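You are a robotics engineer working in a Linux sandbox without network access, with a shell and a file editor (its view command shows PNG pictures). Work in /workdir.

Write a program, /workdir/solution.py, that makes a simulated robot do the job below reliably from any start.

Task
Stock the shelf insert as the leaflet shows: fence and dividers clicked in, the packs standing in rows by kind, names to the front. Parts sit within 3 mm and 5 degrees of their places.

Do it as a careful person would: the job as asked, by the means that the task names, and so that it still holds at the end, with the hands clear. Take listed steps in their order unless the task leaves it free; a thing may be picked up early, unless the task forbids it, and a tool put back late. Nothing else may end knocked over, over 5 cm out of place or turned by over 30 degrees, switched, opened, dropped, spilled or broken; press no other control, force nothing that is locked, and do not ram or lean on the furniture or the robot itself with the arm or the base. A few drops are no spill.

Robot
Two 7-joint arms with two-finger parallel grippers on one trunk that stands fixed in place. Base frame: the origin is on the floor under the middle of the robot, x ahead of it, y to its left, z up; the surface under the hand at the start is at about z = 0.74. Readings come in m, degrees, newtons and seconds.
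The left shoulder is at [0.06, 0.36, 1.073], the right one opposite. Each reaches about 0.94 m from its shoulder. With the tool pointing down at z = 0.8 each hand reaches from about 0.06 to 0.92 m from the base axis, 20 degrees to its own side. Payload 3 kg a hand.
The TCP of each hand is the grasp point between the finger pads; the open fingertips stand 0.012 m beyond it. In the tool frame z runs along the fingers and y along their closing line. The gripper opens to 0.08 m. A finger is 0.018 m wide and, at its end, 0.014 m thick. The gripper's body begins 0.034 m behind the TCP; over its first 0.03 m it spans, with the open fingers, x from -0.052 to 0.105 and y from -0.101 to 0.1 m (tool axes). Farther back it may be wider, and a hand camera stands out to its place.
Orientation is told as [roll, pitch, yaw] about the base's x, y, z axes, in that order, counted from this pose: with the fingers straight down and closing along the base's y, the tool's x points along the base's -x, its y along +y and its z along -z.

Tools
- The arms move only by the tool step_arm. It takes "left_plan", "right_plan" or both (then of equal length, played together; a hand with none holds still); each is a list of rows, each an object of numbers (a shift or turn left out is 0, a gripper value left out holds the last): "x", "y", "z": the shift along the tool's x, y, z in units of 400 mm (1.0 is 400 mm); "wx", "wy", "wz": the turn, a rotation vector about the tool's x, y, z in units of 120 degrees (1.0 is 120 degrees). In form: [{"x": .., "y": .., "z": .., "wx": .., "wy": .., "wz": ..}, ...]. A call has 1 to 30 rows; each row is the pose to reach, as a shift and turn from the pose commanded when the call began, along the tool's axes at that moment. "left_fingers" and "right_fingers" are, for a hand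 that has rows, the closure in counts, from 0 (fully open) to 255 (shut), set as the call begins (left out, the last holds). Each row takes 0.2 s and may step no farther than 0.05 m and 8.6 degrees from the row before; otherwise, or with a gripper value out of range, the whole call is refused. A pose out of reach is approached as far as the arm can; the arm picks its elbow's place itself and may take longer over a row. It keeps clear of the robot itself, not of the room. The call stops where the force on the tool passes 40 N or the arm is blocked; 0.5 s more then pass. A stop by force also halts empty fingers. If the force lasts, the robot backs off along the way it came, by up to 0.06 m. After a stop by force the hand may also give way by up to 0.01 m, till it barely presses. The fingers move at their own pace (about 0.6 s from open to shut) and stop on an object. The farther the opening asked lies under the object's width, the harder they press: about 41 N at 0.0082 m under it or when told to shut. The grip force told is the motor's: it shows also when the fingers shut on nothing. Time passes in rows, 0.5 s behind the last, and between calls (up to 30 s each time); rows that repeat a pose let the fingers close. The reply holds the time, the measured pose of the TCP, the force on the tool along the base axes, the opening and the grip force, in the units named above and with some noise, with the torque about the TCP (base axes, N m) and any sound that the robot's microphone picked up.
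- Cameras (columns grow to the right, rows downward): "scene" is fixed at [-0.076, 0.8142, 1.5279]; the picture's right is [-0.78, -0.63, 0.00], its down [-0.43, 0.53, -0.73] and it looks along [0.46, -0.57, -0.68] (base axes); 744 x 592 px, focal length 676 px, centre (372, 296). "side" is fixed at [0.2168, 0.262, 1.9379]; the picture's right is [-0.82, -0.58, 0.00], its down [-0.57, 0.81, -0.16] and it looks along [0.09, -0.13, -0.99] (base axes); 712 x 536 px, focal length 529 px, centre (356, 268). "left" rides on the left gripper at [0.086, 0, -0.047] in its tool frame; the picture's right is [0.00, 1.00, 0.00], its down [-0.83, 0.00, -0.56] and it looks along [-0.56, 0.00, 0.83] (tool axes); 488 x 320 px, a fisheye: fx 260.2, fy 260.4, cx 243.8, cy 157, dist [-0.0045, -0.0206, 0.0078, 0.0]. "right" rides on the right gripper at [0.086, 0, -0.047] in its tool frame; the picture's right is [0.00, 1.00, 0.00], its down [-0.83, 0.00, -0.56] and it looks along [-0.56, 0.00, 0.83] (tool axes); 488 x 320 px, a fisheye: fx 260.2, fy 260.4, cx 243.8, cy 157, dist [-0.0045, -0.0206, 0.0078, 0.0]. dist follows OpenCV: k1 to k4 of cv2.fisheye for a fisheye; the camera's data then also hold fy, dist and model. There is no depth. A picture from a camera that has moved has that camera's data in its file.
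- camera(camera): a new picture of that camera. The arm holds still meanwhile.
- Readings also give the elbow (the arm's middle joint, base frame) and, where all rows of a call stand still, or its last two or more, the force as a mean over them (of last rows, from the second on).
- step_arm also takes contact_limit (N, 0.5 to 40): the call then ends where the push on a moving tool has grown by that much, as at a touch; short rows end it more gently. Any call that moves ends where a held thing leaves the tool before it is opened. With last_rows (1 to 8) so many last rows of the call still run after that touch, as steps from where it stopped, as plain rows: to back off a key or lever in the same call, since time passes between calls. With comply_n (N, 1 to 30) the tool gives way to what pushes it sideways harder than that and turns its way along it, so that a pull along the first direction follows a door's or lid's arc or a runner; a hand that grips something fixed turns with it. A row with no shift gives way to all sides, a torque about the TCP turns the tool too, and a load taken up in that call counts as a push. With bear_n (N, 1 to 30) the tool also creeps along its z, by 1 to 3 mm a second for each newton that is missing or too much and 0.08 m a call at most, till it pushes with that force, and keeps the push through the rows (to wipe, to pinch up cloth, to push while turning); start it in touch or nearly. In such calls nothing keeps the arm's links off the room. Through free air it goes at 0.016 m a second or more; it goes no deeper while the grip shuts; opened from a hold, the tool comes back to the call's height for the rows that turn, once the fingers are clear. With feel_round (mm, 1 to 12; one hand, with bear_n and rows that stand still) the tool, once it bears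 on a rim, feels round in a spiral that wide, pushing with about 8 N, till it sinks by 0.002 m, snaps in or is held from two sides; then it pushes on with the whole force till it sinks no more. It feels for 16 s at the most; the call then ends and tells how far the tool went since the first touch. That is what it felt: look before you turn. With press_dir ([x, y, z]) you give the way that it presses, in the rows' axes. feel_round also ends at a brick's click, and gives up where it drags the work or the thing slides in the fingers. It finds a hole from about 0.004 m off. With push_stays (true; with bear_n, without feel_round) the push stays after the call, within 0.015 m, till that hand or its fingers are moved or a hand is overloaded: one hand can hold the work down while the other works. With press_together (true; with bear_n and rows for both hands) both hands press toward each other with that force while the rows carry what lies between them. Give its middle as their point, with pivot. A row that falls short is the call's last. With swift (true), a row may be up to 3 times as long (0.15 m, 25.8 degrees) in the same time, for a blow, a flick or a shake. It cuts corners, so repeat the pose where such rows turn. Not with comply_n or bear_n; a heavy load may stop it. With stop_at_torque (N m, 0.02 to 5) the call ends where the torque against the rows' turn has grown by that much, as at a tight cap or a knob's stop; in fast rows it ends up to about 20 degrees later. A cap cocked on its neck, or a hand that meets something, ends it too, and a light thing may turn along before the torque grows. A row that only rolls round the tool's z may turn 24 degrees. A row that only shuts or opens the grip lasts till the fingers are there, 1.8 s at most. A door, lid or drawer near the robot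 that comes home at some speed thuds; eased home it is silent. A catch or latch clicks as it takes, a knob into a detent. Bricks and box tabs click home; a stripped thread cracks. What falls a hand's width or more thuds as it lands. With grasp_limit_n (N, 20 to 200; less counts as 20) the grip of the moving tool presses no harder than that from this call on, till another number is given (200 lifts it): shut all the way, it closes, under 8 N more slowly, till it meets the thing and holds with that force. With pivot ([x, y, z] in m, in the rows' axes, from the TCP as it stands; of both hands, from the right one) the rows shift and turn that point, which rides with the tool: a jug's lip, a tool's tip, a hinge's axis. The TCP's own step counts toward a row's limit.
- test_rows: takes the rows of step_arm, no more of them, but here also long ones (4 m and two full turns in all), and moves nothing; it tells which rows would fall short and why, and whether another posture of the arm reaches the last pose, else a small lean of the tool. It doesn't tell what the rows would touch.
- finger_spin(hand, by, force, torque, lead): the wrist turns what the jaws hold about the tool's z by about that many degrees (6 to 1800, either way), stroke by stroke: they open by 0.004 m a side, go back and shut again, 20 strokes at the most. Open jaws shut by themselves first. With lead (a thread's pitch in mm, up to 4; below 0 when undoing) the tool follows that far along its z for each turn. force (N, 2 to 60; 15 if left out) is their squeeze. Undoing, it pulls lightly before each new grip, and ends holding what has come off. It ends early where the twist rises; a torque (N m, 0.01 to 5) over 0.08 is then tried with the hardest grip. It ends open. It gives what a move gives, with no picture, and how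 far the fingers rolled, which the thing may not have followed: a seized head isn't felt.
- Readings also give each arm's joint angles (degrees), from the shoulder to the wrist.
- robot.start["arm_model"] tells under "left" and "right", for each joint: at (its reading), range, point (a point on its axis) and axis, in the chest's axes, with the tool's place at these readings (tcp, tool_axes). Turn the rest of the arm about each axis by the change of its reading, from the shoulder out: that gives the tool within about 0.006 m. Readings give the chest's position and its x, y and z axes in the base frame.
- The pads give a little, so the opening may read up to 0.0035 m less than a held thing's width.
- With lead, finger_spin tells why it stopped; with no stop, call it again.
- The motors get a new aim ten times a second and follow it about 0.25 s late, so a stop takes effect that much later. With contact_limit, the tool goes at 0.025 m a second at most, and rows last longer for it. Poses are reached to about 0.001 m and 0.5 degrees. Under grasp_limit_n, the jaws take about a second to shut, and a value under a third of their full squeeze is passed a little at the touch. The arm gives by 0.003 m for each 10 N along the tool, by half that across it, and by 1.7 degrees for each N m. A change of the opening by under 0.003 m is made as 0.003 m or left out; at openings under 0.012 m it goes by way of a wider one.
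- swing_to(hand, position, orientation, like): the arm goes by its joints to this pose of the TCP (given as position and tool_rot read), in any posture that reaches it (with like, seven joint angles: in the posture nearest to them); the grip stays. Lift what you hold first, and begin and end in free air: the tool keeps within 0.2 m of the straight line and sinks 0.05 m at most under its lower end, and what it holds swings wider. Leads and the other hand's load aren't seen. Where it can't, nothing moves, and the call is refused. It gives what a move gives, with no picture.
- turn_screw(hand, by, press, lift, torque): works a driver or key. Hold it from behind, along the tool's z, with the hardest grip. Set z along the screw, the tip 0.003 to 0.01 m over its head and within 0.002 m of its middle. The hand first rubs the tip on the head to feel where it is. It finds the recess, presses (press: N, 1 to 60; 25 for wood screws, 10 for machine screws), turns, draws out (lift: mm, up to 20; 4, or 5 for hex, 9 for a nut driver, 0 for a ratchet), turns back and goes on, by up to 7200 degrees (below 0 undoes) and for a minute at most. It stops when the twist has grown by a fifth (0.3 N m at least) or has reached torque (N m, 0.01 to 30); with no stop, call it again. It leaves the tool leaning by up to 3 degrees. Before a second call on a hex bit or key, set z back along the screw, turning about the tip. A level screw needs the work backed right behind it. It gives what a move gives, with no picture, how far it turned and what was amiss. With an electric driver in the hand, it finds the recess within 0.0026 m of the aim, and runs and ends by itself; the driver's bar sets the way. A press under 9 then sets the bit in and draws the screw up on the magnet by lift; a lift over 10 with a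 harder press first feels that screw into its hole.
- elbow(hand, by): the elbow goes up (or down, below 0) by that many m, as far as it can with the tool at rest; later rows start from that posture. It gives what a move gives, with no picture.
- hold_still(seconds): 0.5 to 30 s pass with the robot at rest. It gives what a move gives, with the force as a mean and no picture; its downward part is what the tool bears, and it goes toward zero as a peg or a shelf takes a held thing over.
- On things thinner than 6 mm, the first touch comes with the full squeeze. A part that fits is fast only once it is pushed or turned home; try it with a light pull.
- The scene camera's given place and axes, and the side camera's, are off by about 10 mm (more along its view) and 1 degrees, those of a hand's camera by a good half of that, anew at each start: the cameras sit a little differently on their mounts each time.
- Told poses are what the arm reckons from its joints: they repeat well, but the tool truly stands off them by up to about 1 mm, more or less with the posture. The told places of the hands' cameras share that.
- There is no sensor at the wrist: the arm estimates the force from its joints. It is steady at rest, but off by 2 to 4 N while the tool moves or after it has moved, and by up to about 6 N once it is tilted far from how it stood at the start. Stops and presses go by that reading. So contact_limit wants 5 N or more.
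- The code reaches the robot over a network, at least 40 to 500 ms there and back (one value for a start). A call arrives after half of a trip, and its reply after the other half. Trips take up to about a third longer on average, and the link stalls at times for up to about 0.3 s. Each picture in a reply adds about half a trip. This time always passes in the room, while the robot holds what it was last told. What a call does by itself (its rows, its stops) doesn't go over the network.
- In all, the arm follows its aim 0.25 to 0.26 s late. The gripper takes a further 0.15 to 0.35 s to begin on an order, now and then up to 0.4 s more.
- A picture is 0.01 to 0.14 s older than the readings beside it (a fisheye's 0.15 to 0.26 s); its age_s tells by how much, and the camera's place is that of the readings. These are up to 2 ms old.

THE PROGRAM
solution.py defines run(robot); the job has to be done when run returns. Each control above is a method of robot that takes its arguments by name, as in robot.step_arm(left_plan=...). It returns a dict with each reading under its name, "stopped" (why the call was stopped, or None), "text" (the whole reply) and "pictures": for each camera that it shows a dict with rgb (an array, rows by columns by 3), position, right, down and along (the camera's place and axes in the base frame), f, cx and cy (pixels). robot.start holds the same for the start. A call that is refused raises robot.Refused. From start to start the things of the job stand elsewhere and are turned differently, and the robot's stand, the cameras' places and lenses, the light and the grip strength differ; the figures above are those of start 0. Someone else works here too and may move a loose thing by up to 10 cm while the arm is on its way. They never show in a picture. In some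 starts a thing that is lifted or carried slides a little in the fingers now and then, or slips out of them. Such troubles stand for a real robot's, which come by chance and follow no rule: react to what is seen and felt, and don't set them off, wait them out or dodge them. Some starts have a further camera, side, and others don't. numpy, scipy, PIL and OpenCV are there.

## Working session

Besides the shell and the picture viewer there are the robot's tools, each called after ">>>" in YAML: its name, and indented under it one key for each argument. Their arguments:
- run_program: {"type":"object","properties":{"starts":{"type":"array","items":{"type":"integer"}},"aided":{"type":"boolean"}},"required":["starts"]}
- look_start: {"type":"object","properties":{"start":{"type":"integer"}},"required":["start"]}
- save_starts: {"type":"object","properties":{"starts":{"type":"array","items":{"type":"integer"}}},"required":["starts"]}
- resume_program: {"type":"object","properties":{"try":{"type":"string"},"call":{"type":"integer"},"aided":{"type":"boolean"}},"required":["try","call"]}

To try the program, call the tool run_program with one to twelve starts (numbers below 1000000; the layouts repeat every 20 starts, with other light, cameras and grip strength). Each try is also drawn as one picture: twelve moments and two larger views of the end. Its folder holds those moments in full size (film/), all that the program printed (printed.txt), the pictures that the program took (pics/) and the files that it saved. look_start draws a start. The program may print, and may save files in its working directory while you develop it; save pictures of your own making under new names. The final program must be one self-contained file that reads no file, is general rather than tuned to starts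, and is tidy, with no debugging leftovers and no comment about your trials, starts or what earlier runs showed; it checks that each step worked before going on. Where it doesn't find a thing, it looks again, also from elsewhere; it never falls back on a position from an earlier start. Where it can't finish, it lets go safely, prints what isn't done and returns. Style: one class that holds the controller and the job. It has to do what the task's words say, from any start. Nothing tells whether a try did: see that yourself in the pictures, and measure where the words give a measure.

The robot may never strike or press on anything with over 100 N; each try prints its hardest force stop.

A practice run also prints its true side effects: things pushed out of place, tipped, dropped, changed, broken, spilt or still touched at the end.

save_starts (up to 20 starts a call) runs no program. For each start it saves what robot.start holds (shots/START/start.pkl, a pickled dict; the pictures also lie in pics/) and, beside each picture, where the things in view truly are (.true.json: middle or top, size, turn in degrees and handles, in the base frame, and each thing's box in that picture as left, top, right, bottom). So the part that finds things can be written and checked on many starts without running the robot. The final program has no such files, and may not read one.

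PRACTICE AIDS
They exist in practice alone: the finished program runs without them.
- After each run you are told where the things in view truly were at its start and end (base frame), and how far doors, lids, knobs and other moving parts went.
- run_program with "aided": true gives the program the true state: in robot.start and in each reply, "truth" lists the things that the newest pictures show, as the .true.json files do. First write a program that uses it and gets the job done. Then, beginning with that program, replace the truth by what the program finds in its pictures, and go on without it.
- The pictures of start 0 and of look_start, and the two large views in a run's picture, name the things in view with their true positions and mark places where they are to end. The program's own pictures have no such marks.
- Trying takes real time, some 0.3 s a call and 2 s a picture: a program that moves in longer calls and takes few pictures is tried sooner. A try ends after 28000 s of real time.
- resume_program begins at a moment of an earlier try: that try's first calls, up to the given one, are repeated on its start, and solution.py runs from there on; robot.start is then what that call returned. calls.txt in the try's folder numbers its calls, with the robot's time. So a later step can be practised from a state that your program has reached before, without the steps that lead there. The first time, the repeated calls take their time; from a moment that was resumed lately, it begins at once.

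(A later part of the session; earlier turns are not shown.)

```bash
cd /workdir && ls && wc -l src/* && cat src/a_head.py src/b_geom.py
```

```text
an1.py
an2.py
an3.py
an4.py
b1.py
b2.py
b2s.py
base.py
cal1.py
dbg.py
dev.py
ed.py
ex1.py
ex2.py
ex3.py
ex4.py
ex5.py
ex6.py
faces.py
fitins.py
kin.py
lay.pkl
lay.py
lay2.py
leaf.py
leaf2.py
leaf3.py
mk.sh
mont.py
ortho.py
pics
rp.py
runs
shots
solution.py
src
src_v1
start0
t1.py
t2.py
t3.py
t4.py
t5.py
t6.py
t7.py
t8.py
tab.py
tp.py
v
vis0.py
xa.py
xb.py
  132 src/a_head.py
  182 src/b_geom.py
  379 src/c_see.py
  214 src/d_arm.py
  288 src/e_plan.py
  313 src/f_job.py
 1508 total
"""Stock the shelf insert: click in the fence and the dividers, then stand the packs in their lanes.

Every thing is described once, as coloured boxes with a print.  That description serves to find the
things in the hand cameras' pictures, to measure their poses and to keep the hands clear of them.
A pose is a 4 x 4 matrix.  A thing's x runs along its length, its front looks along -y, its z is up.
"""
from itertools import islice, product
from types import SimpleNamespace

import cv2
import numpy as np
from scipy import ndimage
from scipy.spatial import ConvexHull, cKDTree
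from scipy.spatial.transform import Rotation

TABLE_Z = 0.74
SIDES = {'left': 1, 'right': -1}
SHOULDER = np.array((0.06, 0.36, 1.073))
PARKED_JOINTS = (-20, -30, 0, 125, 0, 80, -20)
DOWN = np.diag((-1.0, 1.0, -1.0, 1.0))  # the tool with its fingers straight down
TIP = 0.012  # how far the fingertips stand beyond the TCP
CAMERA_AT, CAMERA_TILT = (0.086, 0, -0.047), 34.2
SAFE_Z = TABLE_Z + 0.105  # nothing that stands on the table or in the insert, but the leaflet, is as high

# Pictures for the first survey: the point looked at (y toward the hand's side), distance, tilt and yaw.
SURVEY = [((0.5, 0.55), 0.42, 25, 80), ((0.5, 0.33), 0.42, 25, 80), ((0.45, 0.45), 0.42, 15, 0),
          ((0.68, 0.3), 0.44, 28, 0), ((0.5, 0.5), 0.42, 15, -90), ((0.5, 0.25), 0.42, 15, -90),
          ((0.55, 0), 0.42, 15, -90), ((0.5, 0), 0.42, 20, 0)]
# Pictures of the insert that calibrate a hand's camera: distance, tilt and yaw.
ORBIT = [(0.3, 20, 45), (0.26, 45, 0), (0.3, 5, 0), (0.25, 34, -45), (0.26, 34, -90), (0.3, 10, -90), (0.28, 45, -135)]

STEPS = ('fence', 'divider', 'day', 'night', 'liner')
COUNTS = {'fence': 1, 'liner': 4, 'night': 3, 'day': 5, 'divider': 2}

# Colours as lit from above.  'any' stands for what cannot be foretold.
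COLOURS = {
    'table': (130, 99, 69), 'white': (210, 208, 202), 'teal': (86, 128, 132), 'slate': (64, 70, 80),
    'orange': (212, 132, 94), 'maroon': (102, 59, 64), 'lilac': (172, 157, 188), 'indigo': (80, 66, 116),
    'red': (138, 50, 42), 'any': (1, 255, 1),
}
ANY = len(COLOURS) - 1
FADED = 0.6  # how far the colour around a print passes for the print's own, as in glare or from afar

TONE_WEIGHTS = (1, 1, 0.4)
EDGE_SHARES = {'day': 0.42, 'night': 0.33}  # soft packs keep less closely to their model's edges

FLOOR, GROOVE = 0.014, 0.008  # heights of the insert's floor and grooves
BLADE, FOOT = 0.004, 0.006  # thicknesses of the blade and the foot of fence and dividers
HOVER = 0.05  # how far back from a grip the hand takes its last look
RELEASE = 0.006  # how much wider than a thing the fingers open to let it go
LEANS = (0, *range(-2, -13, -1), *range(3, 13, 3))  # degrees by which a pack may lean forward as it is set down
NEARLY, EXACTLY = (0.012, 12), (0.0022, 3.5)  # m and degrees: a pack is at its place; it needs no correction
HANDOVER_AT = (0.52, 0, 1.05)
ROUNDS = 70  # how many steps the job may take
# Shifts, along and across, that are tried in turn when a fence or divider does not go into its groove.
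SEARCH = [(0, 0), (0.0015, 0), (-0.0015, 0), (0, 0.0015), (0, -0.0015), (0.003, 0), (-0.003, 0)]

# The lanes: offset along the insert's x and distance from pack to pack.
LANES = {'day': (-0.114, 0.0411), 'night': (0, 0.0672), 'liner': (0.114, 0.0512)}

# How freely a thing may move along x, y, z and about them.
FREE, LEVEL, STEADY = np.ones(6), np.array((1, 1, 0, 0, 0, 1)), np.array((0.05, 0.05, 0, 0, 0, 0.008))

# The room that a finger, from its pad, and the rest of the hand take up: boxes in the tool's axes, in mm.
FINGER = [(-9, 9, 0, 14, -6, 12), (-11, 11, 2, 26, -34, -6)]
BODY = [(-52, 105, -101, 101, -110, -34), (-65, 65, -65, 65, -300, -110)]

# Boxes of each kind of thing: colour, (x from, to, y from, to, z from, to) and bevel, in mm.
SHAPES = {
    'insert': [('white', (-173, 173, -124.5, 124.5, 0, 8), 0), ('white', (-173, 173, -124.5, -101.5, 0, 14), 0),
               ('white', (-173, 173, 120.5, 124.5, 0, 42), 0), ('white', (-173, -169, -101.5, 124.5, 0, 30), 0),
               ('white', (169, 173, -101.5, 124.5, 0, 30), 0), ('white', (-169, -66.5, -82.5, 121, 0, 14), 0),
               ('white', (-48, 48, -82.5, 121, 0, 14), 0), ('white', (66.5, 169, -82.5, 121, 0, 14), 0)],
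    'leaflet': [('white', (-210, 210, -1, 1, -153, 153), 0)],
    'fence': [('red', (-168, 168, -2, 2, -18, 18), 0), ('red', (-168, 168, -8, 8, -18, -12), 0)],
    'divider': [('slate', (-100.5, 100.5, -2, 2, -26, 26), 0), ('slate', (-100.5, 100.5, -8, 8, -26, -20), 0)],
    'day': [('white', (-45.5, 45.5, -17, 17, -39.5, 39.5), (4, 3, 2))],
    'night': [('orange', (-44, 44, -27.5, 27.5, -39.5, 39.5), (4, 3, 2))],
    'liner': [('lilac', (-47, 47, -22.5, 22.5, -34, 34), 0)],
    'finger': [('any', (-11, 11, -1, 16, -8, 13), 0), ('any', (-12, 12, 4, 28, -40, -6), 0)],
    'hand': [('any', box, 0) for box in BODY],
}

# A face's outward normal and the two directions, right and up, in which its print is given.
FACES = {'top': ((0, 0, 1), (1, 0, 0), (0, 1, 0)), 'bottom': ((0, 0, -1), (1, 0, 0), (0, -1, 0)),
         'front': ((0, -1, 0), (1, 0, 0), (0, 0, 1)), 'back': ((0, 1, 0), (-1, 0, 0), (0, 0, 1)),
         'left': ((-1, 0, 0), (0, -1, 0), (0, 0, 1)), 'right': ((1, 0, 0), (0, 1, 0), (0, 0, 1))}

# Outlines of the letters, each of height 1: x0, y0, x1, y1, ...; a second outline is a hole.
LETTERS = {
    'D': [(0, 0, .32, 0, .45, .06, .5, .2, .5, .8, .45, .94, .32, 1, 0, 1), (.2, .18, .3, .18, .3, .82, .2, .82)],
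    'A': [(0, 0, .2, 0, .22, .24, .33, .24, .35, 0, .55, 0, .45, 1, .1, 1)],
    'Y': [(.16, 0, .36, 0, .36, .38, .52, 1, .33, 1, .26, .7, .19, 1, 0, 1, .16, .38)],
    'N': [(0, 0, .5, 0, .5, 1, 0, 1)],
    'I': [(0, 0, .19, 0, .19, 1, 0, 1)],
    'G': [(.1, 0, .5, 0, .5, .88, .38, 1, .12, 1, 0, .85, 0, .12)],
    'H': [(0, 0, .19, 0, .19, .43, .31, .43, .31, 0, .5, 0, .5, 1, .31, 1, .31, .6, .19, .6, .19, 1, 0, 1)],
    'T': [(.13, 0, .32, 0, .32, .82, .45, .82, .45, 1, 0, 1, 0, .82, .13, .82)],
}

# Prints, in mm: face, colour and an outline, a rectangle (left, bottom, right, top) or a word with its rectangle.
PRINTS = {
    'insert': [('top', 'teal', (-158.8, -122.5, -69.2, -104.5)), ('top', 'orange', (-44.8, -122.5, 44.8, -104.5)),
               ('top', 'indigo', (69.2, -122.5, 158.8, -104.5))],
    'day': [('top', 'teal', (-60, -20, -35, -20, -16.7, 20, -60, 20)), ('top', 'teal', (-9.8, -10, 23.3, 10.8), 'DAY'),
            ('front', 'teal', (-60, -45, -34, -45, -16, 45, -60, 45)), ('front', 'teal', (-11.3, 7.5, 27.6, 32), 'DAY')],
    'night': [('top', 'white', (-18.5, -1.8, 18.5, 14), 'NIGHT'), ('front', 'white', (-25, -2.4, 25.5, 19.5), 'NIGHT'),
              ('top', 'maroon', (-50, -35, 50, -35, 50, -8, 39, -11, 30, -12, 20, -10.5, 8, -7, 0, -6.2, -8, -7,
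                                 -20, -10.5, -30, -12, -39, -11, -50, -8)),
              ('front', 'maroon', (-50, -45, 50, -45, 50, -12, 39, -14.5, 30, -16, 20, -14.3, 8, -10, 0, -8.7, -8, -10,
                                   -20, -14.3, -30, -16, -39, -14.5, -50, -12)),
              ('left', 'maroon', (-35, -45, 35, -12)), ('right', 'maroon', (-35, -45, 35, -12))],
    'liner': [('top', 'indigo', (-50, -9, 50, 9)), ('front', 'indigo', (-50, -40, 50, -6.8)),
              ('left', 'indigo', (-30, -40, 30, -6.8)), ('right', 'indigo', (-30, -40, 30, -6.8))],
}


class Stocker:
    """The controller of the two arms and the job."""

    def __init__(self, robot):
        self.robot, self.reading, self.heard = robot, robot.start, ''
        self.random = np.random.default_rng(0)
        self.palette = np.float32(list(COLOURS.values()))
        self.models = {kind: self.build_model(boxes, PRINTS.get(kind, ()), -30 * (kind == 'leaflet'))
                       for kind, boxes in SHAPES.items()}
        self.finger_skin = np.vstack([self.skin(box, 4) for box in FINGER])
        self.body_skin = np.vstack([self.skin(box, spacing) for box, spacing in zip(BODY, (9, 16))])
        self.mount, self.balance = {hand: np.eye(4) for hand in SIDES}, {}
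        self.table, self.things, self.last_seen = None, [], np.array((0.5, 0, TABLE_Z))
        self.held, self.parked, self.searched, self.setbacks = None, set(), True, 0

    # ------------------------------------------------------------------ geometry

    @staticmethod
    def pose(at=(0, 0, 0), turn=(0, 0, 0)):
        """The pose at a point, turned by so many degrees about x, then y, then z."""
        out = np.eye(4)
        out[:3, :3] = Rotation.from_euler('xyz', turn, degrees=True).as_matrix()
        out[:3, 3] = at
        return out

    @staticmethod
    def nudged(pose, step):
        """The pose shifted by step[:3] and turned about its origin by the rotation vector step[3:]."""
        out = pose.copy()
        out[:3, :3] = cv2.Rodrigues(np.array(step[3:], float))[0] @ pose[:3, :3]
        out[:3, 3] += step[:3]
        return out

    def raised(self, pose, by):
        return self.nudged(pose, (0, 0, by, 0, 0, 0))

    @staticmethod
    def between(start, end):
        """The step that nudges one pose into another."""
        return np.r_[end[:3, 3] - start[:3, 3], Rotation.from_matrix(end[:3, :3] @ start[:3, :3].T).as_rotvec()]

    @staticmethod
    def apply(pose, points):
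        return points @ pose[:3, :3].T + pose[:3, 3]

    @staticmethod
    def unit(vectors):
        return vectors / (np.linalg.norm(vectors, axis=-1, keepdims=True) + 1e-12)

    @staticmethod
    def outlines(numbers, word=None):
        """The outlines of one entry of PRINTS, each with whether it is a hole."""
        points = np.reshape(numbers, (-1, 2)) / 1000
        if len(points) > 2:
            return [(points, False)]
        low, high = points
        if word is None:
            return [(np.array([low, (high[0], low[1]), high, (low[0], high[1])]), False)]
        out, width = [], 0
        for letter in word:
            shapes = [np.reshape(shape, (-1, 2)) + (width, 0) for shape in LETTERS[letter]]
            out += [(shape, index > 0) for index, shape in enumerate(shapes)]
            width = shapes[0][:, 0].max() + (0.01 if letter == 'A' else 0.07)
        return [(low + shape / (width - 0.07, 1) * (high - low), hole) for shape, hole in out]

    def build_model(self, boxes, prints=(), lean=0):
        """Planes, print maps, edge points and coloured surface points of a thing."""
        names = list(COLOURS)
        model = SimpleNamespace(parts=[], prints={}, base=names.index(boxes[0][0]))
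        segments, corners = [], []
        for colour, box, bevel in boxes:
            points = np.array(list(product(*np.reshape(box, (3, 2))))) / 1000
            inward = -np.sign(points - points.mean(0)) * bevel / 1000
            points = np.unique(np.vstack([points + inward * (1 - axis) for axis in np.eye(3)]), axis=0)
            points = self.apply(self.pose(turn=(lean, 0, 0)), points)
            hull = ConvexHull(points)
            model.parts.append((np.unique(hull.equations.round(7) + 0.0, axis=0), names.index(colour)))
            corners.append(points)
            for one, others in enumerate(hull.neighbors):
                segments += [points[np.intersect1d(hull.simplices[one], hull.simplices[other])] for other in others
                             if other > one and not np.allclose(hull.equations[one], hull.equations[other])]
        model.corners = np.vstack(corners)
        model.low, model.high = model.corners.min(0), model.corners.max(0)
        model.radius = np.linalg.norm(model.corners, axis=1).max()
        hull = ConvexHull(model.corners)
        sides, side = np.unique(hull.equations[:, :3].round(5) + 0.0, axis=0, return_inverse=True)
        spans = np.diff(model.corners[hull.simplices], axis=1)
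        areas = np.bincount(side.ravel(), np.linalg.norm(np.cross(spans[:, 0], spans[:, 1]), axis=1))
        model.soles = self.unit(sides[areas > 0.22 * areas.max()])  # outward normals of the sides that it can rest on
        spacing = max(0.003, model.radius / 30)

        def along(pairs):
            spans = [(a, b, int(np.linalg.norm(b - a) / spacing + 0.6)) for a, b in pairs]
            return np.array([np.r_[a + (b - a) * (i + 0.5) / n, self.unit(b - a)] for a, b, n in spans for i in range(n)])

        edges = [along(segments)]
        for face, colour, *outline in prints:
            normal, right, up = np.array(FACES[face], float)
            sheet = model.prints.setdefault(face, np.full((720, 720), 255, np.uint8))
            for shape, hole in self.outlines(*outline):
                cv2.fillPoly(sheet, [np.int32((shape * 2000 + 360) * 16)], 255 if hole else names.index(colour), shift=4)
                ring = shape @ (right, up) + normal
                rim = along(zip(ring, np.roll(ring, 1, 0)))
                depth, facing, _ = self.hit(model, rim[:, :3], np.tile(-normal, (len(rim), 1)))
                rim[:, :3] -= normal * np.minimum(depth, 2)[:, None]
                edges.append(rim[facing @ normal > 0.9])
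        model.edges = np.vstack(edges)

        surface = []
        cell = max(0.004, np.sqrt(np.prod(np.sort(model.high - model.low)[1:]) / 400))
        for normal, right, up in np.array(list(FACES.values()), float):
            ticks = []
            for axis in right, up:
                first, last = sorted((model.low @ axis, model.high @ axis))
                count = int((last - first) / cell) | 1
                ticks.append(first + (last - first) * (np.arange(count) + 0.5) / count)
            origins = np.array(list(product(*ticks))) @ (right, up) + normal
            depth, facing, colour = self.hit(model, origins, np.tile(-normal, (len(origins), 1)))
            met = np.isfinite(depth)
            surface.append(np.c_[origins[met] - normal * depth[met, None], facing[met], colour[met]])
        surface = self.random.permutation(np.vstack(surface))
        model.points, model.normals, model.tints = surface[:, :3], surface[:, 3:6], surface[:, 6].astype(int)
        return model

    @staticmethod
    def hit(model, origin, rays):
        """Where rays, given in a model's own axes, meet it: distance, surface normal and colour."""
        depth, normal, colour = np.full(len(rays), np.inf), np.zeros((len(rays), 3)), np.zeros(len(rays), int)
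        for planes, tint in model.parts:
            slope = rays @ planes[:, :3].T + 1e-12
            reach = -(origin @ planes[:, :3].T + planes[:, 3]) / slope
            entries = np.where(slope < 0, reach, -np.inf)
            enter = entries.max(1)
            nearer = (enter < np.where(slope > 0, reach, np.inf).min(1)) & (enter > 0) & (enter < depth)
            depth[nearer], normal[nearer], colour[nearer] = enter[nearer], planes[entries[nearer].argmax(1), :3], tint
        for face, sheet in model.prints.items():
            outward, right, up = FACES[face]
            on = np.flatnonzero(normal @ outward > 0.7)
            spots = np.broadcast_to(origin, rays.shape)[on] + rays[on] * depth[on, None]
            ink = sheet[np.int32(spots @ up * 2000 + 360.5), np.int32(spots @ right * 2000 + 360.5)]
            colour[on[ink < 255]] = ink[ink < 255]
        return depth, normal, colour

    def trace(self, eye, rays, things):
        """What rays from a point meet first: distance, index of the thing (-1: the table), upward facing and colour."""
        depth = (eye[2] - TABLE_Z) / np.maximum(-rays[:, 2], 1e-3)
        which, upward, colour = np.full(len(rays), -1), np.ones(len(rays)), np.zeros(len(rays), int)
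        for index, thing in enumerate(things):
            offset, axes = thing.pose[:3, 3] - eye, thing.pose[:3, :3]
            gap = offset @ offset - thing.model.radius ** 2
            near = np.flatnonzero(rays @ offset > (np.sqrt(gap) if gap > 0 else -np.inf))
            if len(near):
                distance, normal, tint = self.hit(thing.model, -offset @ axes, rays[near] @ axes)
                first = distance < depth[near]
                near = near[first]
                depth[near], which[near], colour[near] = distance[first], index, tint[first]
                upward[near] = normal[first] @ axes[2]
        return depth, which, upward, colour

    def clearance(self, points, things):
        """How far each point stays from the table and from the things."""
        gap = points[:, 2] - TABLE_Z
        for thing in things:
            local = (points - thing.pose[:3, 3]) @ thing.pose[:3, :3]
            near = np.flatnonzero(((local > thing.model.low - 0.04) & (local < thing.model.high + 0.04)).all(1))
            for planes, _ in thing.model.parts:
                gap[near] = np.minimum(gap[near], (local[near] @ planes[:, :3].T + planes[:, 3]).max(1))
        return gap

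    # ------------------------------------------------------------------ cameras

    def camera(self, view):
        """The pose from which a view was taken, with the measured error of the camera's mount."""
        return view.told @ self.mount[view.hand]

    @staticmethod
    def project(lens, points):
        """Pixels of points given in the axes of a fisheye camera."""
        radius = np.hypot(points[..., 0], points[..., 1]) + 1e-9
        angle = np.minimum(np.arctan2(radius, points[..., 2]), 1.4)
        k, square = lens['dist'], angle * angle
        scale = angle * (1 + square * (k[0] + square * (k[1] + square * (k[2] + square * k[3])))) / radius
        return np.stack([points[..., 0] * scale * lens['f'] + lens['cx'],
                         points[..., 1] * scale * lens['fy'] + lens['cy']], -1)

    def pixels(self, view, points):
        return self.project(view.lens, self.apply(np.linalg.inv(self.camera(view)), points))

    def rays(self, view, pixels):
        """Directions, in the base frame, in which pixels look."""
        lens, k = view.lens, view.lens['dist']
        flat = (pixels - (lens['cx'], lens['cy'])) / (lens['f'], lens['fy'])
        angle = radius = np.linalg.norm(flat, axis=1)
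        for _ in range(4):
            angle = radius / np.polyval([*k[::-1], 1], angle * angle)
        return np.c_[self.unit(flat) * np.sin(angle)[:, None], np.cos(angle)] @ self.camera(view)[:3, :3].T
```

```bash
cd /workdir && cat src/c_see.py
```

```text
    @staticmethod
    def tones(logarithms):
        """Two colour ratios, which shade does not change, and the brightness."""
        return logarithms @ np.array([[1, 0, 1 / 3], [-1, -1, 1 / 3], [0, 1, 1 / 3]], np.float32)

    def develop(self, hand, picture, hands):
        """Make a view of a picture: balance it by the table's colour and rate each pixel for each colour."""
        told = np.eye(4)
        told[:3] = np.transpose([picture[key] for key in ('right', 'down', 'along', 'position')])
        view = SimpleNamespace(hand=hand, told=told, lens=picture, hands=hands)
        rgb = cv2.GaussianBlur(picture['rgb'].astype(np.float32), (0, 0), 0.6)
        small = cv2.GaussianBlur(rgb, (0, 0), 0.7)[::2, ::2]
        palette = self.tones(np.log(self.palette + 6))
        if hand not in self.balance:
            warmth = np.log((small[..., 0] + 6) / (small[..., 2] + 6))
            self.balance[hand] = self.palette[0] / np.median(small[warmth > np.percentile(warmth, 75)], 0)
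        for _ in range(4):
            seen = self.tones(np.log(small * self.balance[hand] + 6))
            table = (np.abs(seen - palette[0]) < (0.08, 0.12, 0.8)).all(2)
            if table.mean() > 0.03:
                self.balance[hand] = self.palette[0] / np.median(small[table], 0)
        view.rgb, view.tones = rgb * self.balance[hand], seen
        apart = seen[:, :, None] - palette
        apart[..., 2] = np.maximum(np.abs(apart[..., 2] + 0.3) - 0.6, 0) * 0.5
        cost = (apart ** 2).sum(3) / (2 * 0.06 ** 2)
        odds = np.exp(cost.min(2, keepdims=True) - cost)
        odds /= odds.sum(2, keepdims=True)
        view.odds = cv2.GaussianBlur(odds, (0, 0), 0.7)
        view.pixels = np.indices(small.shape[:2])[::-1].reshape(2, -1).T * 2.0
        return view

    def hand_parts(self, tool, opening):
        """A hand's body and fingers as things that hide others or stand in the way."""
        fingers = [('finger', tool @ self.pose(turn=(0, 0, turn)) @ self.pose((0, opening / 2, 0))) for turn in (0, 180)]
        return [SimpleNamespace(kind=kind, model=self.models[kind], pose=pose) for kind, pose in [('hand', tool), *fingers]]

    @staticmethod
    def inside(view, pixels, margin=4):
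        """Which pixels lie in the picture, whose corners are dark."""
        middle = np.array(view.rgb.shape[1::-1]) / 2
        off = np.abs(pixels - middle)
        return ((off[..., 0] < middle[0] - margin) & (off[..., 1] < middle[1] - margin)
                & (off[..., 0] + off[..., 1] < 0.92 * middle.sum() - margin))

    def explain(self, views, but=None):
        """Note for each pixel how far away the known things, but one, lie and how well they account for its colour."""
        for view in views:
            things = [thing for thing in self.things + view.hands if thing is not but]
            eye, rays = self.camera(view)[:3, 3], self.rays(view, view.pixels)
            depth, which, _, colour = self.trace(eye, rays, things)
            odds, row = view.odds.reshape(len(rays), -1), np.arange(len(rays))
            base = np.array([thing.model.base for thing in things] + [0])[which]
            known = odds[row, colour] + FADED * odds[row, base] * (colour != base)
            spots = eye[:2] + rays[:, :2] * depth[:, None]
            beyond = (which < 0) & ((spots < self.table[0]) | (spots > self.table[1])).any(1)
            mottled = np.array([thing.kind in ('leaflet', 'finger', 'hand') for thing in things] + [False])
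            known[beyond | mottled[which]] = 0.7
            view.depth, view.known = depth.reshape(view.odds.shape[:2]), known.reshape(view.odds.shape[:2])

    def lookup(self, view, points):
        """For points in a camera's axes: their cells in the view's maps and whether nothing known hides them."""
        pixels = self.project(view.lens, points)
        shown = self.inside(view, pixels)
        cells = np.int32(pixels * shown[..., None] / 2 + 0.5)
        cells = cells[..., 1], cells[..., 0]
        distance = np.sqrt(np.einsum('...i,...i', points, points))
        return cells, shown & (distance < view.depth[cells] + 0.006), distance

    def rate(self, model, poses, views, count=None):
        """For each pose of a model: how much more of the views it explains, how well its colours agree, how much shows."""
        points, normals, tints = model.points[:count], model.normals[:count], model.tints[:count]
        rarity = (np.bincount(model.tints)[tints] / len(model.tints)) ** -0.5
        gain, agreed, total = np.zeros((3, len(poses)))
        for view in views:
            local = np.float32(np.linalg.inv(self.camera(view)) @ poses)
            axes = local[:, :3, :3].transpose(0, 2, 1)
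            spots = np.float32(points) @ axes + local[:, None, :3, 3]
            cells, shown, distance = self.lookup(view, spots)
            facing = np.maximum(-np.einsum('...i,...i', np.float32(normals) @ axes, spots), 0) / distance
            weight = shown * facing * rarity * (0.3 / distance) / rarity.sum()
            odds = view.odds[(*cells, tints)] + FADED * view.odds[(*cells, model.base)] * (tints != model.base)
            gain += (weight * (odds - view.known[cells])).sum(1)
            agreed += (weight * odds).sum(1)
            total += weight.sum(1)
        return gain, agreed / (total + 1e-9), total

    def evolve(self, model, poses, views, spread, rounds=7):
        """The pose that explains the views best, bred from first guesses in steps of about the given spread."""
        for step in range(rounds + 1):
            gain = self.rate(model, poses, views, 150 + 60 * step)[0]
            lowest = (poses[:, 2, :3] @ model.corners.T).min(1) + poses[:, 2, 3]
            best = poses[np.argsort((lowest < TABLE_Z - 0.004) - gain)[:max(2, 24 >> step // 2)]]
            steps = self.random.normal(size=(240, 6)) * spread * 0.7 ** step * self.random.uniform(0.3, 1, (240, 1))
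            steps[:len(best)] = 0
            poses = best[np.arange(240) % len(best)]
            poses[:, :3, :3] = Rotation.from_rotvec(steps[:, 3:]).as_matrix() @ poses[:, :3, :3]
            poses[:, :3, 3] += steps[:, :3]
        return best[0]

    def match_edges(self, thing, view, reach):
        """Look across the thing's visible edges, by up to reach pixels, for the colour steps that belong there."""
        points = self.apply(thing.pose, thing.model.edges[:, :3])
        at = self.pixels(view, points)
        run = self.pixels(view, points + thing.model.edges[:, 3:] @ thing.pose[:3, :3].T * 0.001) - at
        eye = self.camera(view)[:3, 3]
        distance = np.linalg.norm(points - eye, axis=1)
        slant = np.linalg.norm(run, axis=1) * distance / (0.001 * view.lens['f'])
        use = np.flatnonzero(self.inside(view, at, reach + 3) & (slant > 0.3))
        run = self.unit(run[use])
        across = run[:, ::-1] * (1, -1)
        scene = [other for other in self.things + view.hands if other is not thing] + [thing]
        rays = self.rays(view, np.vstack([at[use] - 0.2 * across, at[use] + 0.2 * across]))
        depth, which, upward, colour = (part.reshape(2, -1) for part in self.trace(eye, rays, scene))
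        real = ((colour[0] != colour[1]) & (colour != ANY).all(0) & (which == len(scene) - 1).any(0)
                & (np.abs(depth.min(0) - distance[use]) < 0.0025))
        use, run, across = use[real], run[real], across[real]
        if not len(use):
            return np.zeros((0, 3)), np.zeros((0, 2)), np.zeros((0, 2)), 0
        lit = self.palette[colour[:, real]] * (0.65 + 0.35 * np.maximum(upward[:, real], 0))[..., None]
        expected = self.tones(np.log(lit[1] + 6) - np.log(lit[0] + 6)) * TONE_WEIGHTS

        offsets = np.arange(-reach - 3, reach + 3.1, 0.5)
        line = at[use, None] + across[:, None] * offsets[:, None]
        profile = np.mean([cv2.remap(view.rgb, np.float32(line + side * run[:, None]), None, cv2.INTER_CUBIC,
                                     borderMode=cv2.BORDER_REPLICATE) for side in (-0.8, 0, 0.8)], 0)
        slope = (ndimage.gaussian_filter1d(profile, 1, axis=1, order=1)
                 / (ndimage.gaussian_filter1d(profile, 6, axis=1, mode='nearest') + 8))
        slope = self.tones(slope) * TONE_WEIGHTS
        fitting = np.einsum('nsc,nc->ns', slope, self.unit(expected))
        response = fitting - 0.4 * np.sqrt(np.maximum((slope ** 2).sum(2) - fitting ** 2, 0))
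        peaks = (fitting >= np.roll(fitting, 1, 1)) & (fitting > np.roll(fitting, -1, 1)) & (np.abs(offsets) <= reach)
        best = (response * peaks / (1 + (offsets / reach) ** 2)).argmax(1).clip(1, len(offsets) - 2)
        row = np.arange(len(use))
        before, top, after = (fitting[row, best + shift] for shift in (-1, 0, 1))
        offset = offsets[best] + 0.25 * (before - after) / (before - 2 * top + after - 1e-9)
        found = peaks[row, best] & (response[row, best] > 0.01 + 0.02 * np.linalg.norm(expected, axis=1))
        return thing.model.edges[use[found], :3], (at[use] + across * offset[:, None])[found], across[found], len(use)

    @staticmethod
    def solve(misses, slack, tolerance):
        """Robust least squares: the parameters, each expected within its slack, that bring the misses to zero."""
        value = np.zeros(len(slack))
        base = misses(value)
        slopes = np.transpose([(misses(row * 1e-5) - base) / 1e-5 for row in np.eye(len(slack))]) * slack
        for width in tolerance * np.array([4, 2, 1, 1, 1, 1]):
            weighted = slopes.T / (1 + ((base + slopes @ value) / width) ** 2) / 25
            value = -np.linalg.solve(weighted @ slopes + np.eye(len(slack)), weighted @ base)
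        return value * slack, base + slopes @ value

    def fit(self, thing, views, freedom, riders=()):
        """Move the thing, and any that are fixed to it, onto their edges in the views.  Gives the share that fit."""
        group = [(part, np.linalg.inv(thing.pose) @ part.pose) for part in (thing, *riders)]
        for reach in 4, 2.5, 2:
            matches = [(view, seat, *self.match_edges(part, view, reach)) for view in views for part, seat in group]
            if sum(len(match[2]) for match in matches) < 15:
                return 0

            def misses(step):
                pose = self.nudged(thing.pose, step)
                return np.concatenate([((self.pixels(view, self.apply(pose @ seat, points)) - at) * across).sum(1)
                                       for view, seat, points, at, across, _ in matches])

            step, left = self.solve(misses, freedom * np.repeat((0.02, 0.3), 3), max(0.5, reach / 4))
            pose = self.nudged(thing.pose, step)
            for part, seat in group:
                part.pose = pose @ seat
        return (np.abs(left) < 1.5).sum() / sum(match[-1] for match in matches)

    def calibrate(self, hand, views, thing):
        """Find how a hand's camera truly sits from how it sees a thing that stands still."""
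        for reach in 9, 6, 4, 3, 2, 2:
            matches = [self.match_edges(thing, view, reach) for view in views]
            mount, pose = self.mount[hand], thing.pose

            def misses(step):
                self.mount[hand] = mount @ self.nudged(np.eye(4), step[:6])
                thing.pose = self.nudged(pose, step[6:])
                return np.concatenate([((self.pixels(view, self.apply(thing.pose, points)) - at) * across).sum(1)
                                       for view, (points, at, across, _) in zip(views, matches)])

            step, left = self.solve(misses, 0.02 * np.r_[FREE, LEVEL], max(0.5, reach / 4))
            misses(step)
        return (np.abs(left) < 1.5).sum() / (sum(match[3] for match in matches) + 1)

    def resting(self, kind):
        """The pose of a thing that stands as it should on the table's plane."""
        return self.pose((0, 0, TABLE_Z - self.models[kind].low[2]))

    def best_views(self, views, point, count):
        """The views that show the surroundings of a point largest."""
        around = point + np.array(list(product((-0.03, 0.03), (-0.03, 0.03), (0.02,))))
        sizes = []
        for view in views:
            _, shown, distance = self.lookup(view, self.apply(np.linalg.inv(self.camera(view)), around))
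            sizes.append((shown / distance).sum())
        return [views[index] for index in np.argsort(sizes)[::-1][:count] if sizes[index] > 0]

    def match_top(self, thing, views):
        """Move an upright pack to where the print on its top matches the explained views best.  Gives how well it does."""
        model, pitch, slack = thing.model, 0.0005, 24
        across, along = (np.arange(-count, count + 1) for count in np.int32((model.high[1::-1] - 0.003) / pitch))
        ink = model.prints['top'][360 + across[:, None], 360 + along]
        pattern = self.tones(np.log(self.palette[np.where(ink < 255, ink, model.base)] + 6)) * np.float32(TONE_WEIGHTS)
        pattern = cv2.GaussianBlur(pattern, (0, 0), 1.5)
        grid = np.stack(np.meshgrid(*(np.arange(ticks[0] - slack, ticks[-1] + slack + 1) * pitch for ticks in (along, across)),
                                    model.high[2]), -1)[:, :, 0]
        points, flat, total = self.apply(thing.pose, grid), 0, 1e-9
        for view in views:
            local = self.apply(np.linalg.inv(self.camera(view)), points)
            _, shown, distance = self.lookup(view, local)
            weight = np.float32(shown * np.maximum(self.camera(view)[2, 3] - points[..., 2], 0) ** 2 / distance ** 4)[..., None]
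            colours = cv2.remap(view.rgb, np.float32(self.project(view.lens, local)), None, cv2.INTER_LINEAR)
            flat, total = flat + weight * self.tones(np.log(colours + 6)), total + weight
        flat = np.float32(flat / total * TONE_WEIGHTS)
        turns, middle = np.arange(-9, 9.1, 0.75), (np.array(flat.shape[1::-1]) - 1) / 2
        scores = np.array([cv2.matchTemplate(
            cv2.warpAffine(flat, cv2.getRotationMatrix2D(middle, turn, 1), flat.shape[1::-1], borderMode=cv2.BORDER_REPLICATE),
            pattern, cv2.TM_CCOEFF_NORMED) for turn in turns])
        near_best = np.maximum(scores - scores.max() + 0.01, 0)
        turn, row, column = ndimage.center_of_mass(near_best)
        thing.pose = (thing.pose @ self.pose(turn=(0, 0, np.interp(turn, range(len(turns)), turns)))
                      @ self.pose(((column - slack) * pitch, (row - slack) * pitch, 0)))
        return scores.max()

    def settled(self, thing):
        """The pose in which a thing would rest flat on the table or in the insert, if it is close to such a one."""
        soles = thing.model.soles @ thing.pose[:3, :3].T
        sole = soles[soles[:, 2].argmin()]
        if thing.kind not in STEPS or sole[2] > -0.97:
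            return None if thing.kind in STEPS else thing.pose
        pose = self.nudged(thing.pose, (0, 0, 0, *Rotation.align_vectors([(0, 0, -1)], [sole])[0].as_rotvec()))
        floors = [0] if not self.in_insert(pose) else [FLOOR] if thing.kind in LANES else [GROOVE, FLOOR]
        gap = min((self.apply(pose, thing.model.corners)[:, 2].min() - TABLE_Z - floor for floor in floors), key=abs)
        return self.nudged(pose, (0, 0, -gap, 0, 0, 0)) if abs(gap) < 0.012 else None

    def trial(self, thing, views, pose, freedom, spread, doubt):
        """Fit a thing from one guess, which is off by about spread, and judge how well the views bear that out."""
        if spread:
            pose = self.evolve(thing.model, pose[None], views, freedom * np.repeat((spread, spread * 10), 3))
        thing.pose = pose
        share = self.fit(thing, views, freedom)
        gain, agreement, shown = (value[0] for value in self.rate(thing.model, thing.pose[None], views))
        read, due = self.read_print(thing.model, thing.pose, views)
        seen = shown > 0.03 and gain > 0.15 * shown and agreement > 0.5
        sure = seen and agreement > 0.55 and read > 0.2 * due - 1e-6 and share > EDGE_SHARES.get(thing.kind, 0.62)
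        return SimpleNamespace(pose=thing.pose, gain=gain, shown=shown, mark=share - doubt, seen=seen, sure=sure,
                               marks=(round(gain / (shown + 1e-9), 2), round(agreement, 2), round(share, 2), round(shown, 2), round(read / (due + 1e-9), 2), doubt))

    def measure(self, thing, views):
        """Bring a thing from about the right pose to where the explained views show it, at rest if that suits them.

        Gives the best trial, which tells whether the thing is seen there, and whether that is sure.
        """
        start, rest, trials = thing.pose, self.settled(thing), []
        if rest is not None:
            trials += [self.trial(thing, views, rest, LEVEL, *guess) for guess in ((0, 0), (0.005, 0.03))]
            if not any(trial.sure for trial in trials):
                trials.append(self.trial(thing, views, rest, LEVEL, 0.016, 0.06))
        if thing.kind in STEPS and not any(trial.sure and trial.gain > 0.4 * trial.shown for trial in trials):
            trials += [self.trial(thing, views, start, FREE, *guess) for guess in ((0, 0.3), (0.006, 0.33))]
            if (rest := self.settled(thing)) is not None:
                trials.append(self.trial(thing, views, rest, LEVEL, 0.002, 0.06))
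        shown = max(trial.shown for trial in trials) + 1e-9
        best = max(trials, key=lambda trial: trial.mark + trial.gain / shown)
        thing.pose, thing.marks = best.pose, best.marks
        return best

    def read_print(self, model, pose, views):
        """How much of a model's print the views show at a pose, and how much they would if it were there."""
        ink = self.tones(np.log(self.palette[model.tints] + 6)) * TONE_WEIGHTS
        inner = (np.abs(model.points) > model.high - 0.005).sum(1) == 1
        read = due = 0
        for view in views:
            local = np.linalg.inv(self.camera(view)) @ pose
            spots = self.apply(local, model.points)
            cells, shown, distance = self.lookup(view, spots)
            facing = -((model.normals @ local[:3, :3].T) * spots).sum(1) / distance
            for normal, _, _ in FACES.values():
                on = shown & inner & (facing > 0.3) & (model.normals @ normal > 0.95)
                if on.sum() > 20:
                    pattern = ink[on] - ink[on].mean(0)
                    weight = (facing[on] * 0.3 / distance[on]).mean() / 100
                    read += weight * (pattern * view.tones[cells][on] * TONE_WEIGHTS).sum()
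                    due += weight * (pattern ** 2).sum()
        return read, due

    def orient(self, thing, views, level):
        """Of the poses in which a pack has the same outline, take the one whose print suits the views best.

        Gives the margin by which it does.
        """
        if thing.kind not in LANES:
            return np.inf
        turns = ((0, 0, 0), (0, 0, 180), (180, 0, 0), (0, 180, 0))[:2 if level else 4]
        poses = [thing.pose @ self.pose(turn=turn) for turn in turns]
        marks = [np.dot(self.read_print(thing.model, pose, views), (1, -0.35)) for pose in poses]
        marks[0] += thing.margin
        thing.pose = poses[np.argmax(marks)]
        return np.ptp(np.sort(marks)[-2:])

    def new_thing(self, kind, pose):
        """A thing on the map; its margin tells how sure it is which way it faces."""
        return SimpleNamespace(kind=kind, model=self.models[kind], pose=pose, margin=0, clicked=False,
                               tries=0, slides=0)

    def guesses(self, kind, views, level):
        """Rough poses for a thing of a kind where the views show its colour unexplained, the likeliest first."""
        model, rest, freedom = self.models[kind], self.resting(kind), LEVEL if level else FREE
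        heights = [rest[2, 3]] if level else TABLE_Z + np.arange(0.01, 0.14, 0.014)
        grid = np.stack(np.meshgrid(*(np.arange(*ends, 0.01) for ends in self.table.T), heights, indexing='ij'), -1)
        width = np.sqrt(np.prod((model.high - model.low)[:2]))
        untried, known = np.ones(grid.shape[:3]), None
        while True:
            if known != len(self.things):
                known = len(self.things)
                self.explain(views)
                votes, count = np.zeros((2, *untried.shape))
                for view in views:
                    cells, shown, _ = self.lookup(view, self.apply(np.linalg.inv(self.camera(view)), grid))
                    votes += shown * cv2.blur(np.maximum(view.odds[..., model.base] - view.known, 0), (3, 3))[cells]
                    count += shown
                evidence = ndimage.gaussian_filter(votes / (count + 1), (width * 30, width * 30, 0.7))
            cell = np.unravel_index((evidence * untried).argmax(), untried.shape)
            if evidence[cell] * untried[cell] < 0.04:
                return
            untried[np.linalg.norm(grid - grid[cell], axis=-1) < 0.7 * width] = 0
            near = self.best_views(views, grid[cell], 6)
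            poses = np.tile(rest, (1000 if level else 4000, 1, 1))
            turns = Rotation.from_euler('z', self.random.uniform(0, 360, (len(poses), 1)), degrees=True)
            if not level:
                sides = Rotation.create_group('O')[self.random.integers(24, size=len(poses))]
                leans = self.random.normal(size=(len(poses), 3)) * self.random.choice((0, 0.4), (len(poses), 1))
                turns = turns * Rotation.from_rotvec(leans) * sides
            poses[:, :3, :3] = turns.as_matrix() @ rest[:3, :3]
            spread = model.radius / 6
            poses[:, :3, 3] = grid[cell] + self.random.normal(size=(len(poses), 3)) * spread * (1, 1, not level)
            pose = self.evolve(model, poses, near, freedom * np.repeat((spread, 0.15), 3), 4)
            thing = self.new_thing(kind, pose)
            self.orient(thing, views, level)
            thing.trial = self.measure(thing, near)
            self.orient(thing, views, level)
            self.log2(kind, level, thing.trial.sure, thing.pose[:3, 3].round(3), thing.marks, evidence[cell].round(2))
            yield thing

    def best_guess(self, kind, views):
        """The likeliest pose for the insert or the leaflet."""
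        guesses = list(islice(self.guesses(kind, views, True), 4))
        if not guesses:
            raise RuntimeError(f'the {kind} was not found')
        return max(guesses, key=lambda guess: guess.trial.gain / (guess.trial.shown + 0.05) + guess.trial.mark)

    def missing(self, kind):
        return COUNTS[kind] - sum(thing.kind == kind for thing in self.things)

    def search(self, views, last=False):
        """Look in the views for the things whose places are not known: first standing, then lying anyhow.

        If there are no more views to be had, take the best guesses even if they are not sure.
        """
        doubtful = []
        for level, kind in product((True, False), COUNTS):
            if self.missing(kind):
                for thing in islice(self.guesses(kind, views, level), self.missing(kind) + 4):
                    (self.things if thing.trial.sure else doubtful).append(thing)
                    if not self.missing(kind):
                        break
        for thing in sorted(doubtful, key=lambda thing: -thing.trial.gain) if last else ():
            if self.missing(thing.kind):
                self.things.append(thing)
                self.remeasure(thing, self.best_views(views, thing.pose[:3, 3], 6))

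    def find_table(self, views):
        """The rectangle that the table's top covers."""
        spots = []
        for view in views:
            eye, rays = self.camera(view)[:3, 3], self.rays(view, view.pixels[view.odds[..., 0].ravel() > 0.9])
            rays = rays[rays[:, 2] < -0.5]
            spots.append(eye[:2] + rays[:, :2] * (TABLE_Z - eye[2]) / rays[:, 2:])
        self.table = np.percentile(np.vstack(spots), (0.1, 99.9), axis=0)
```

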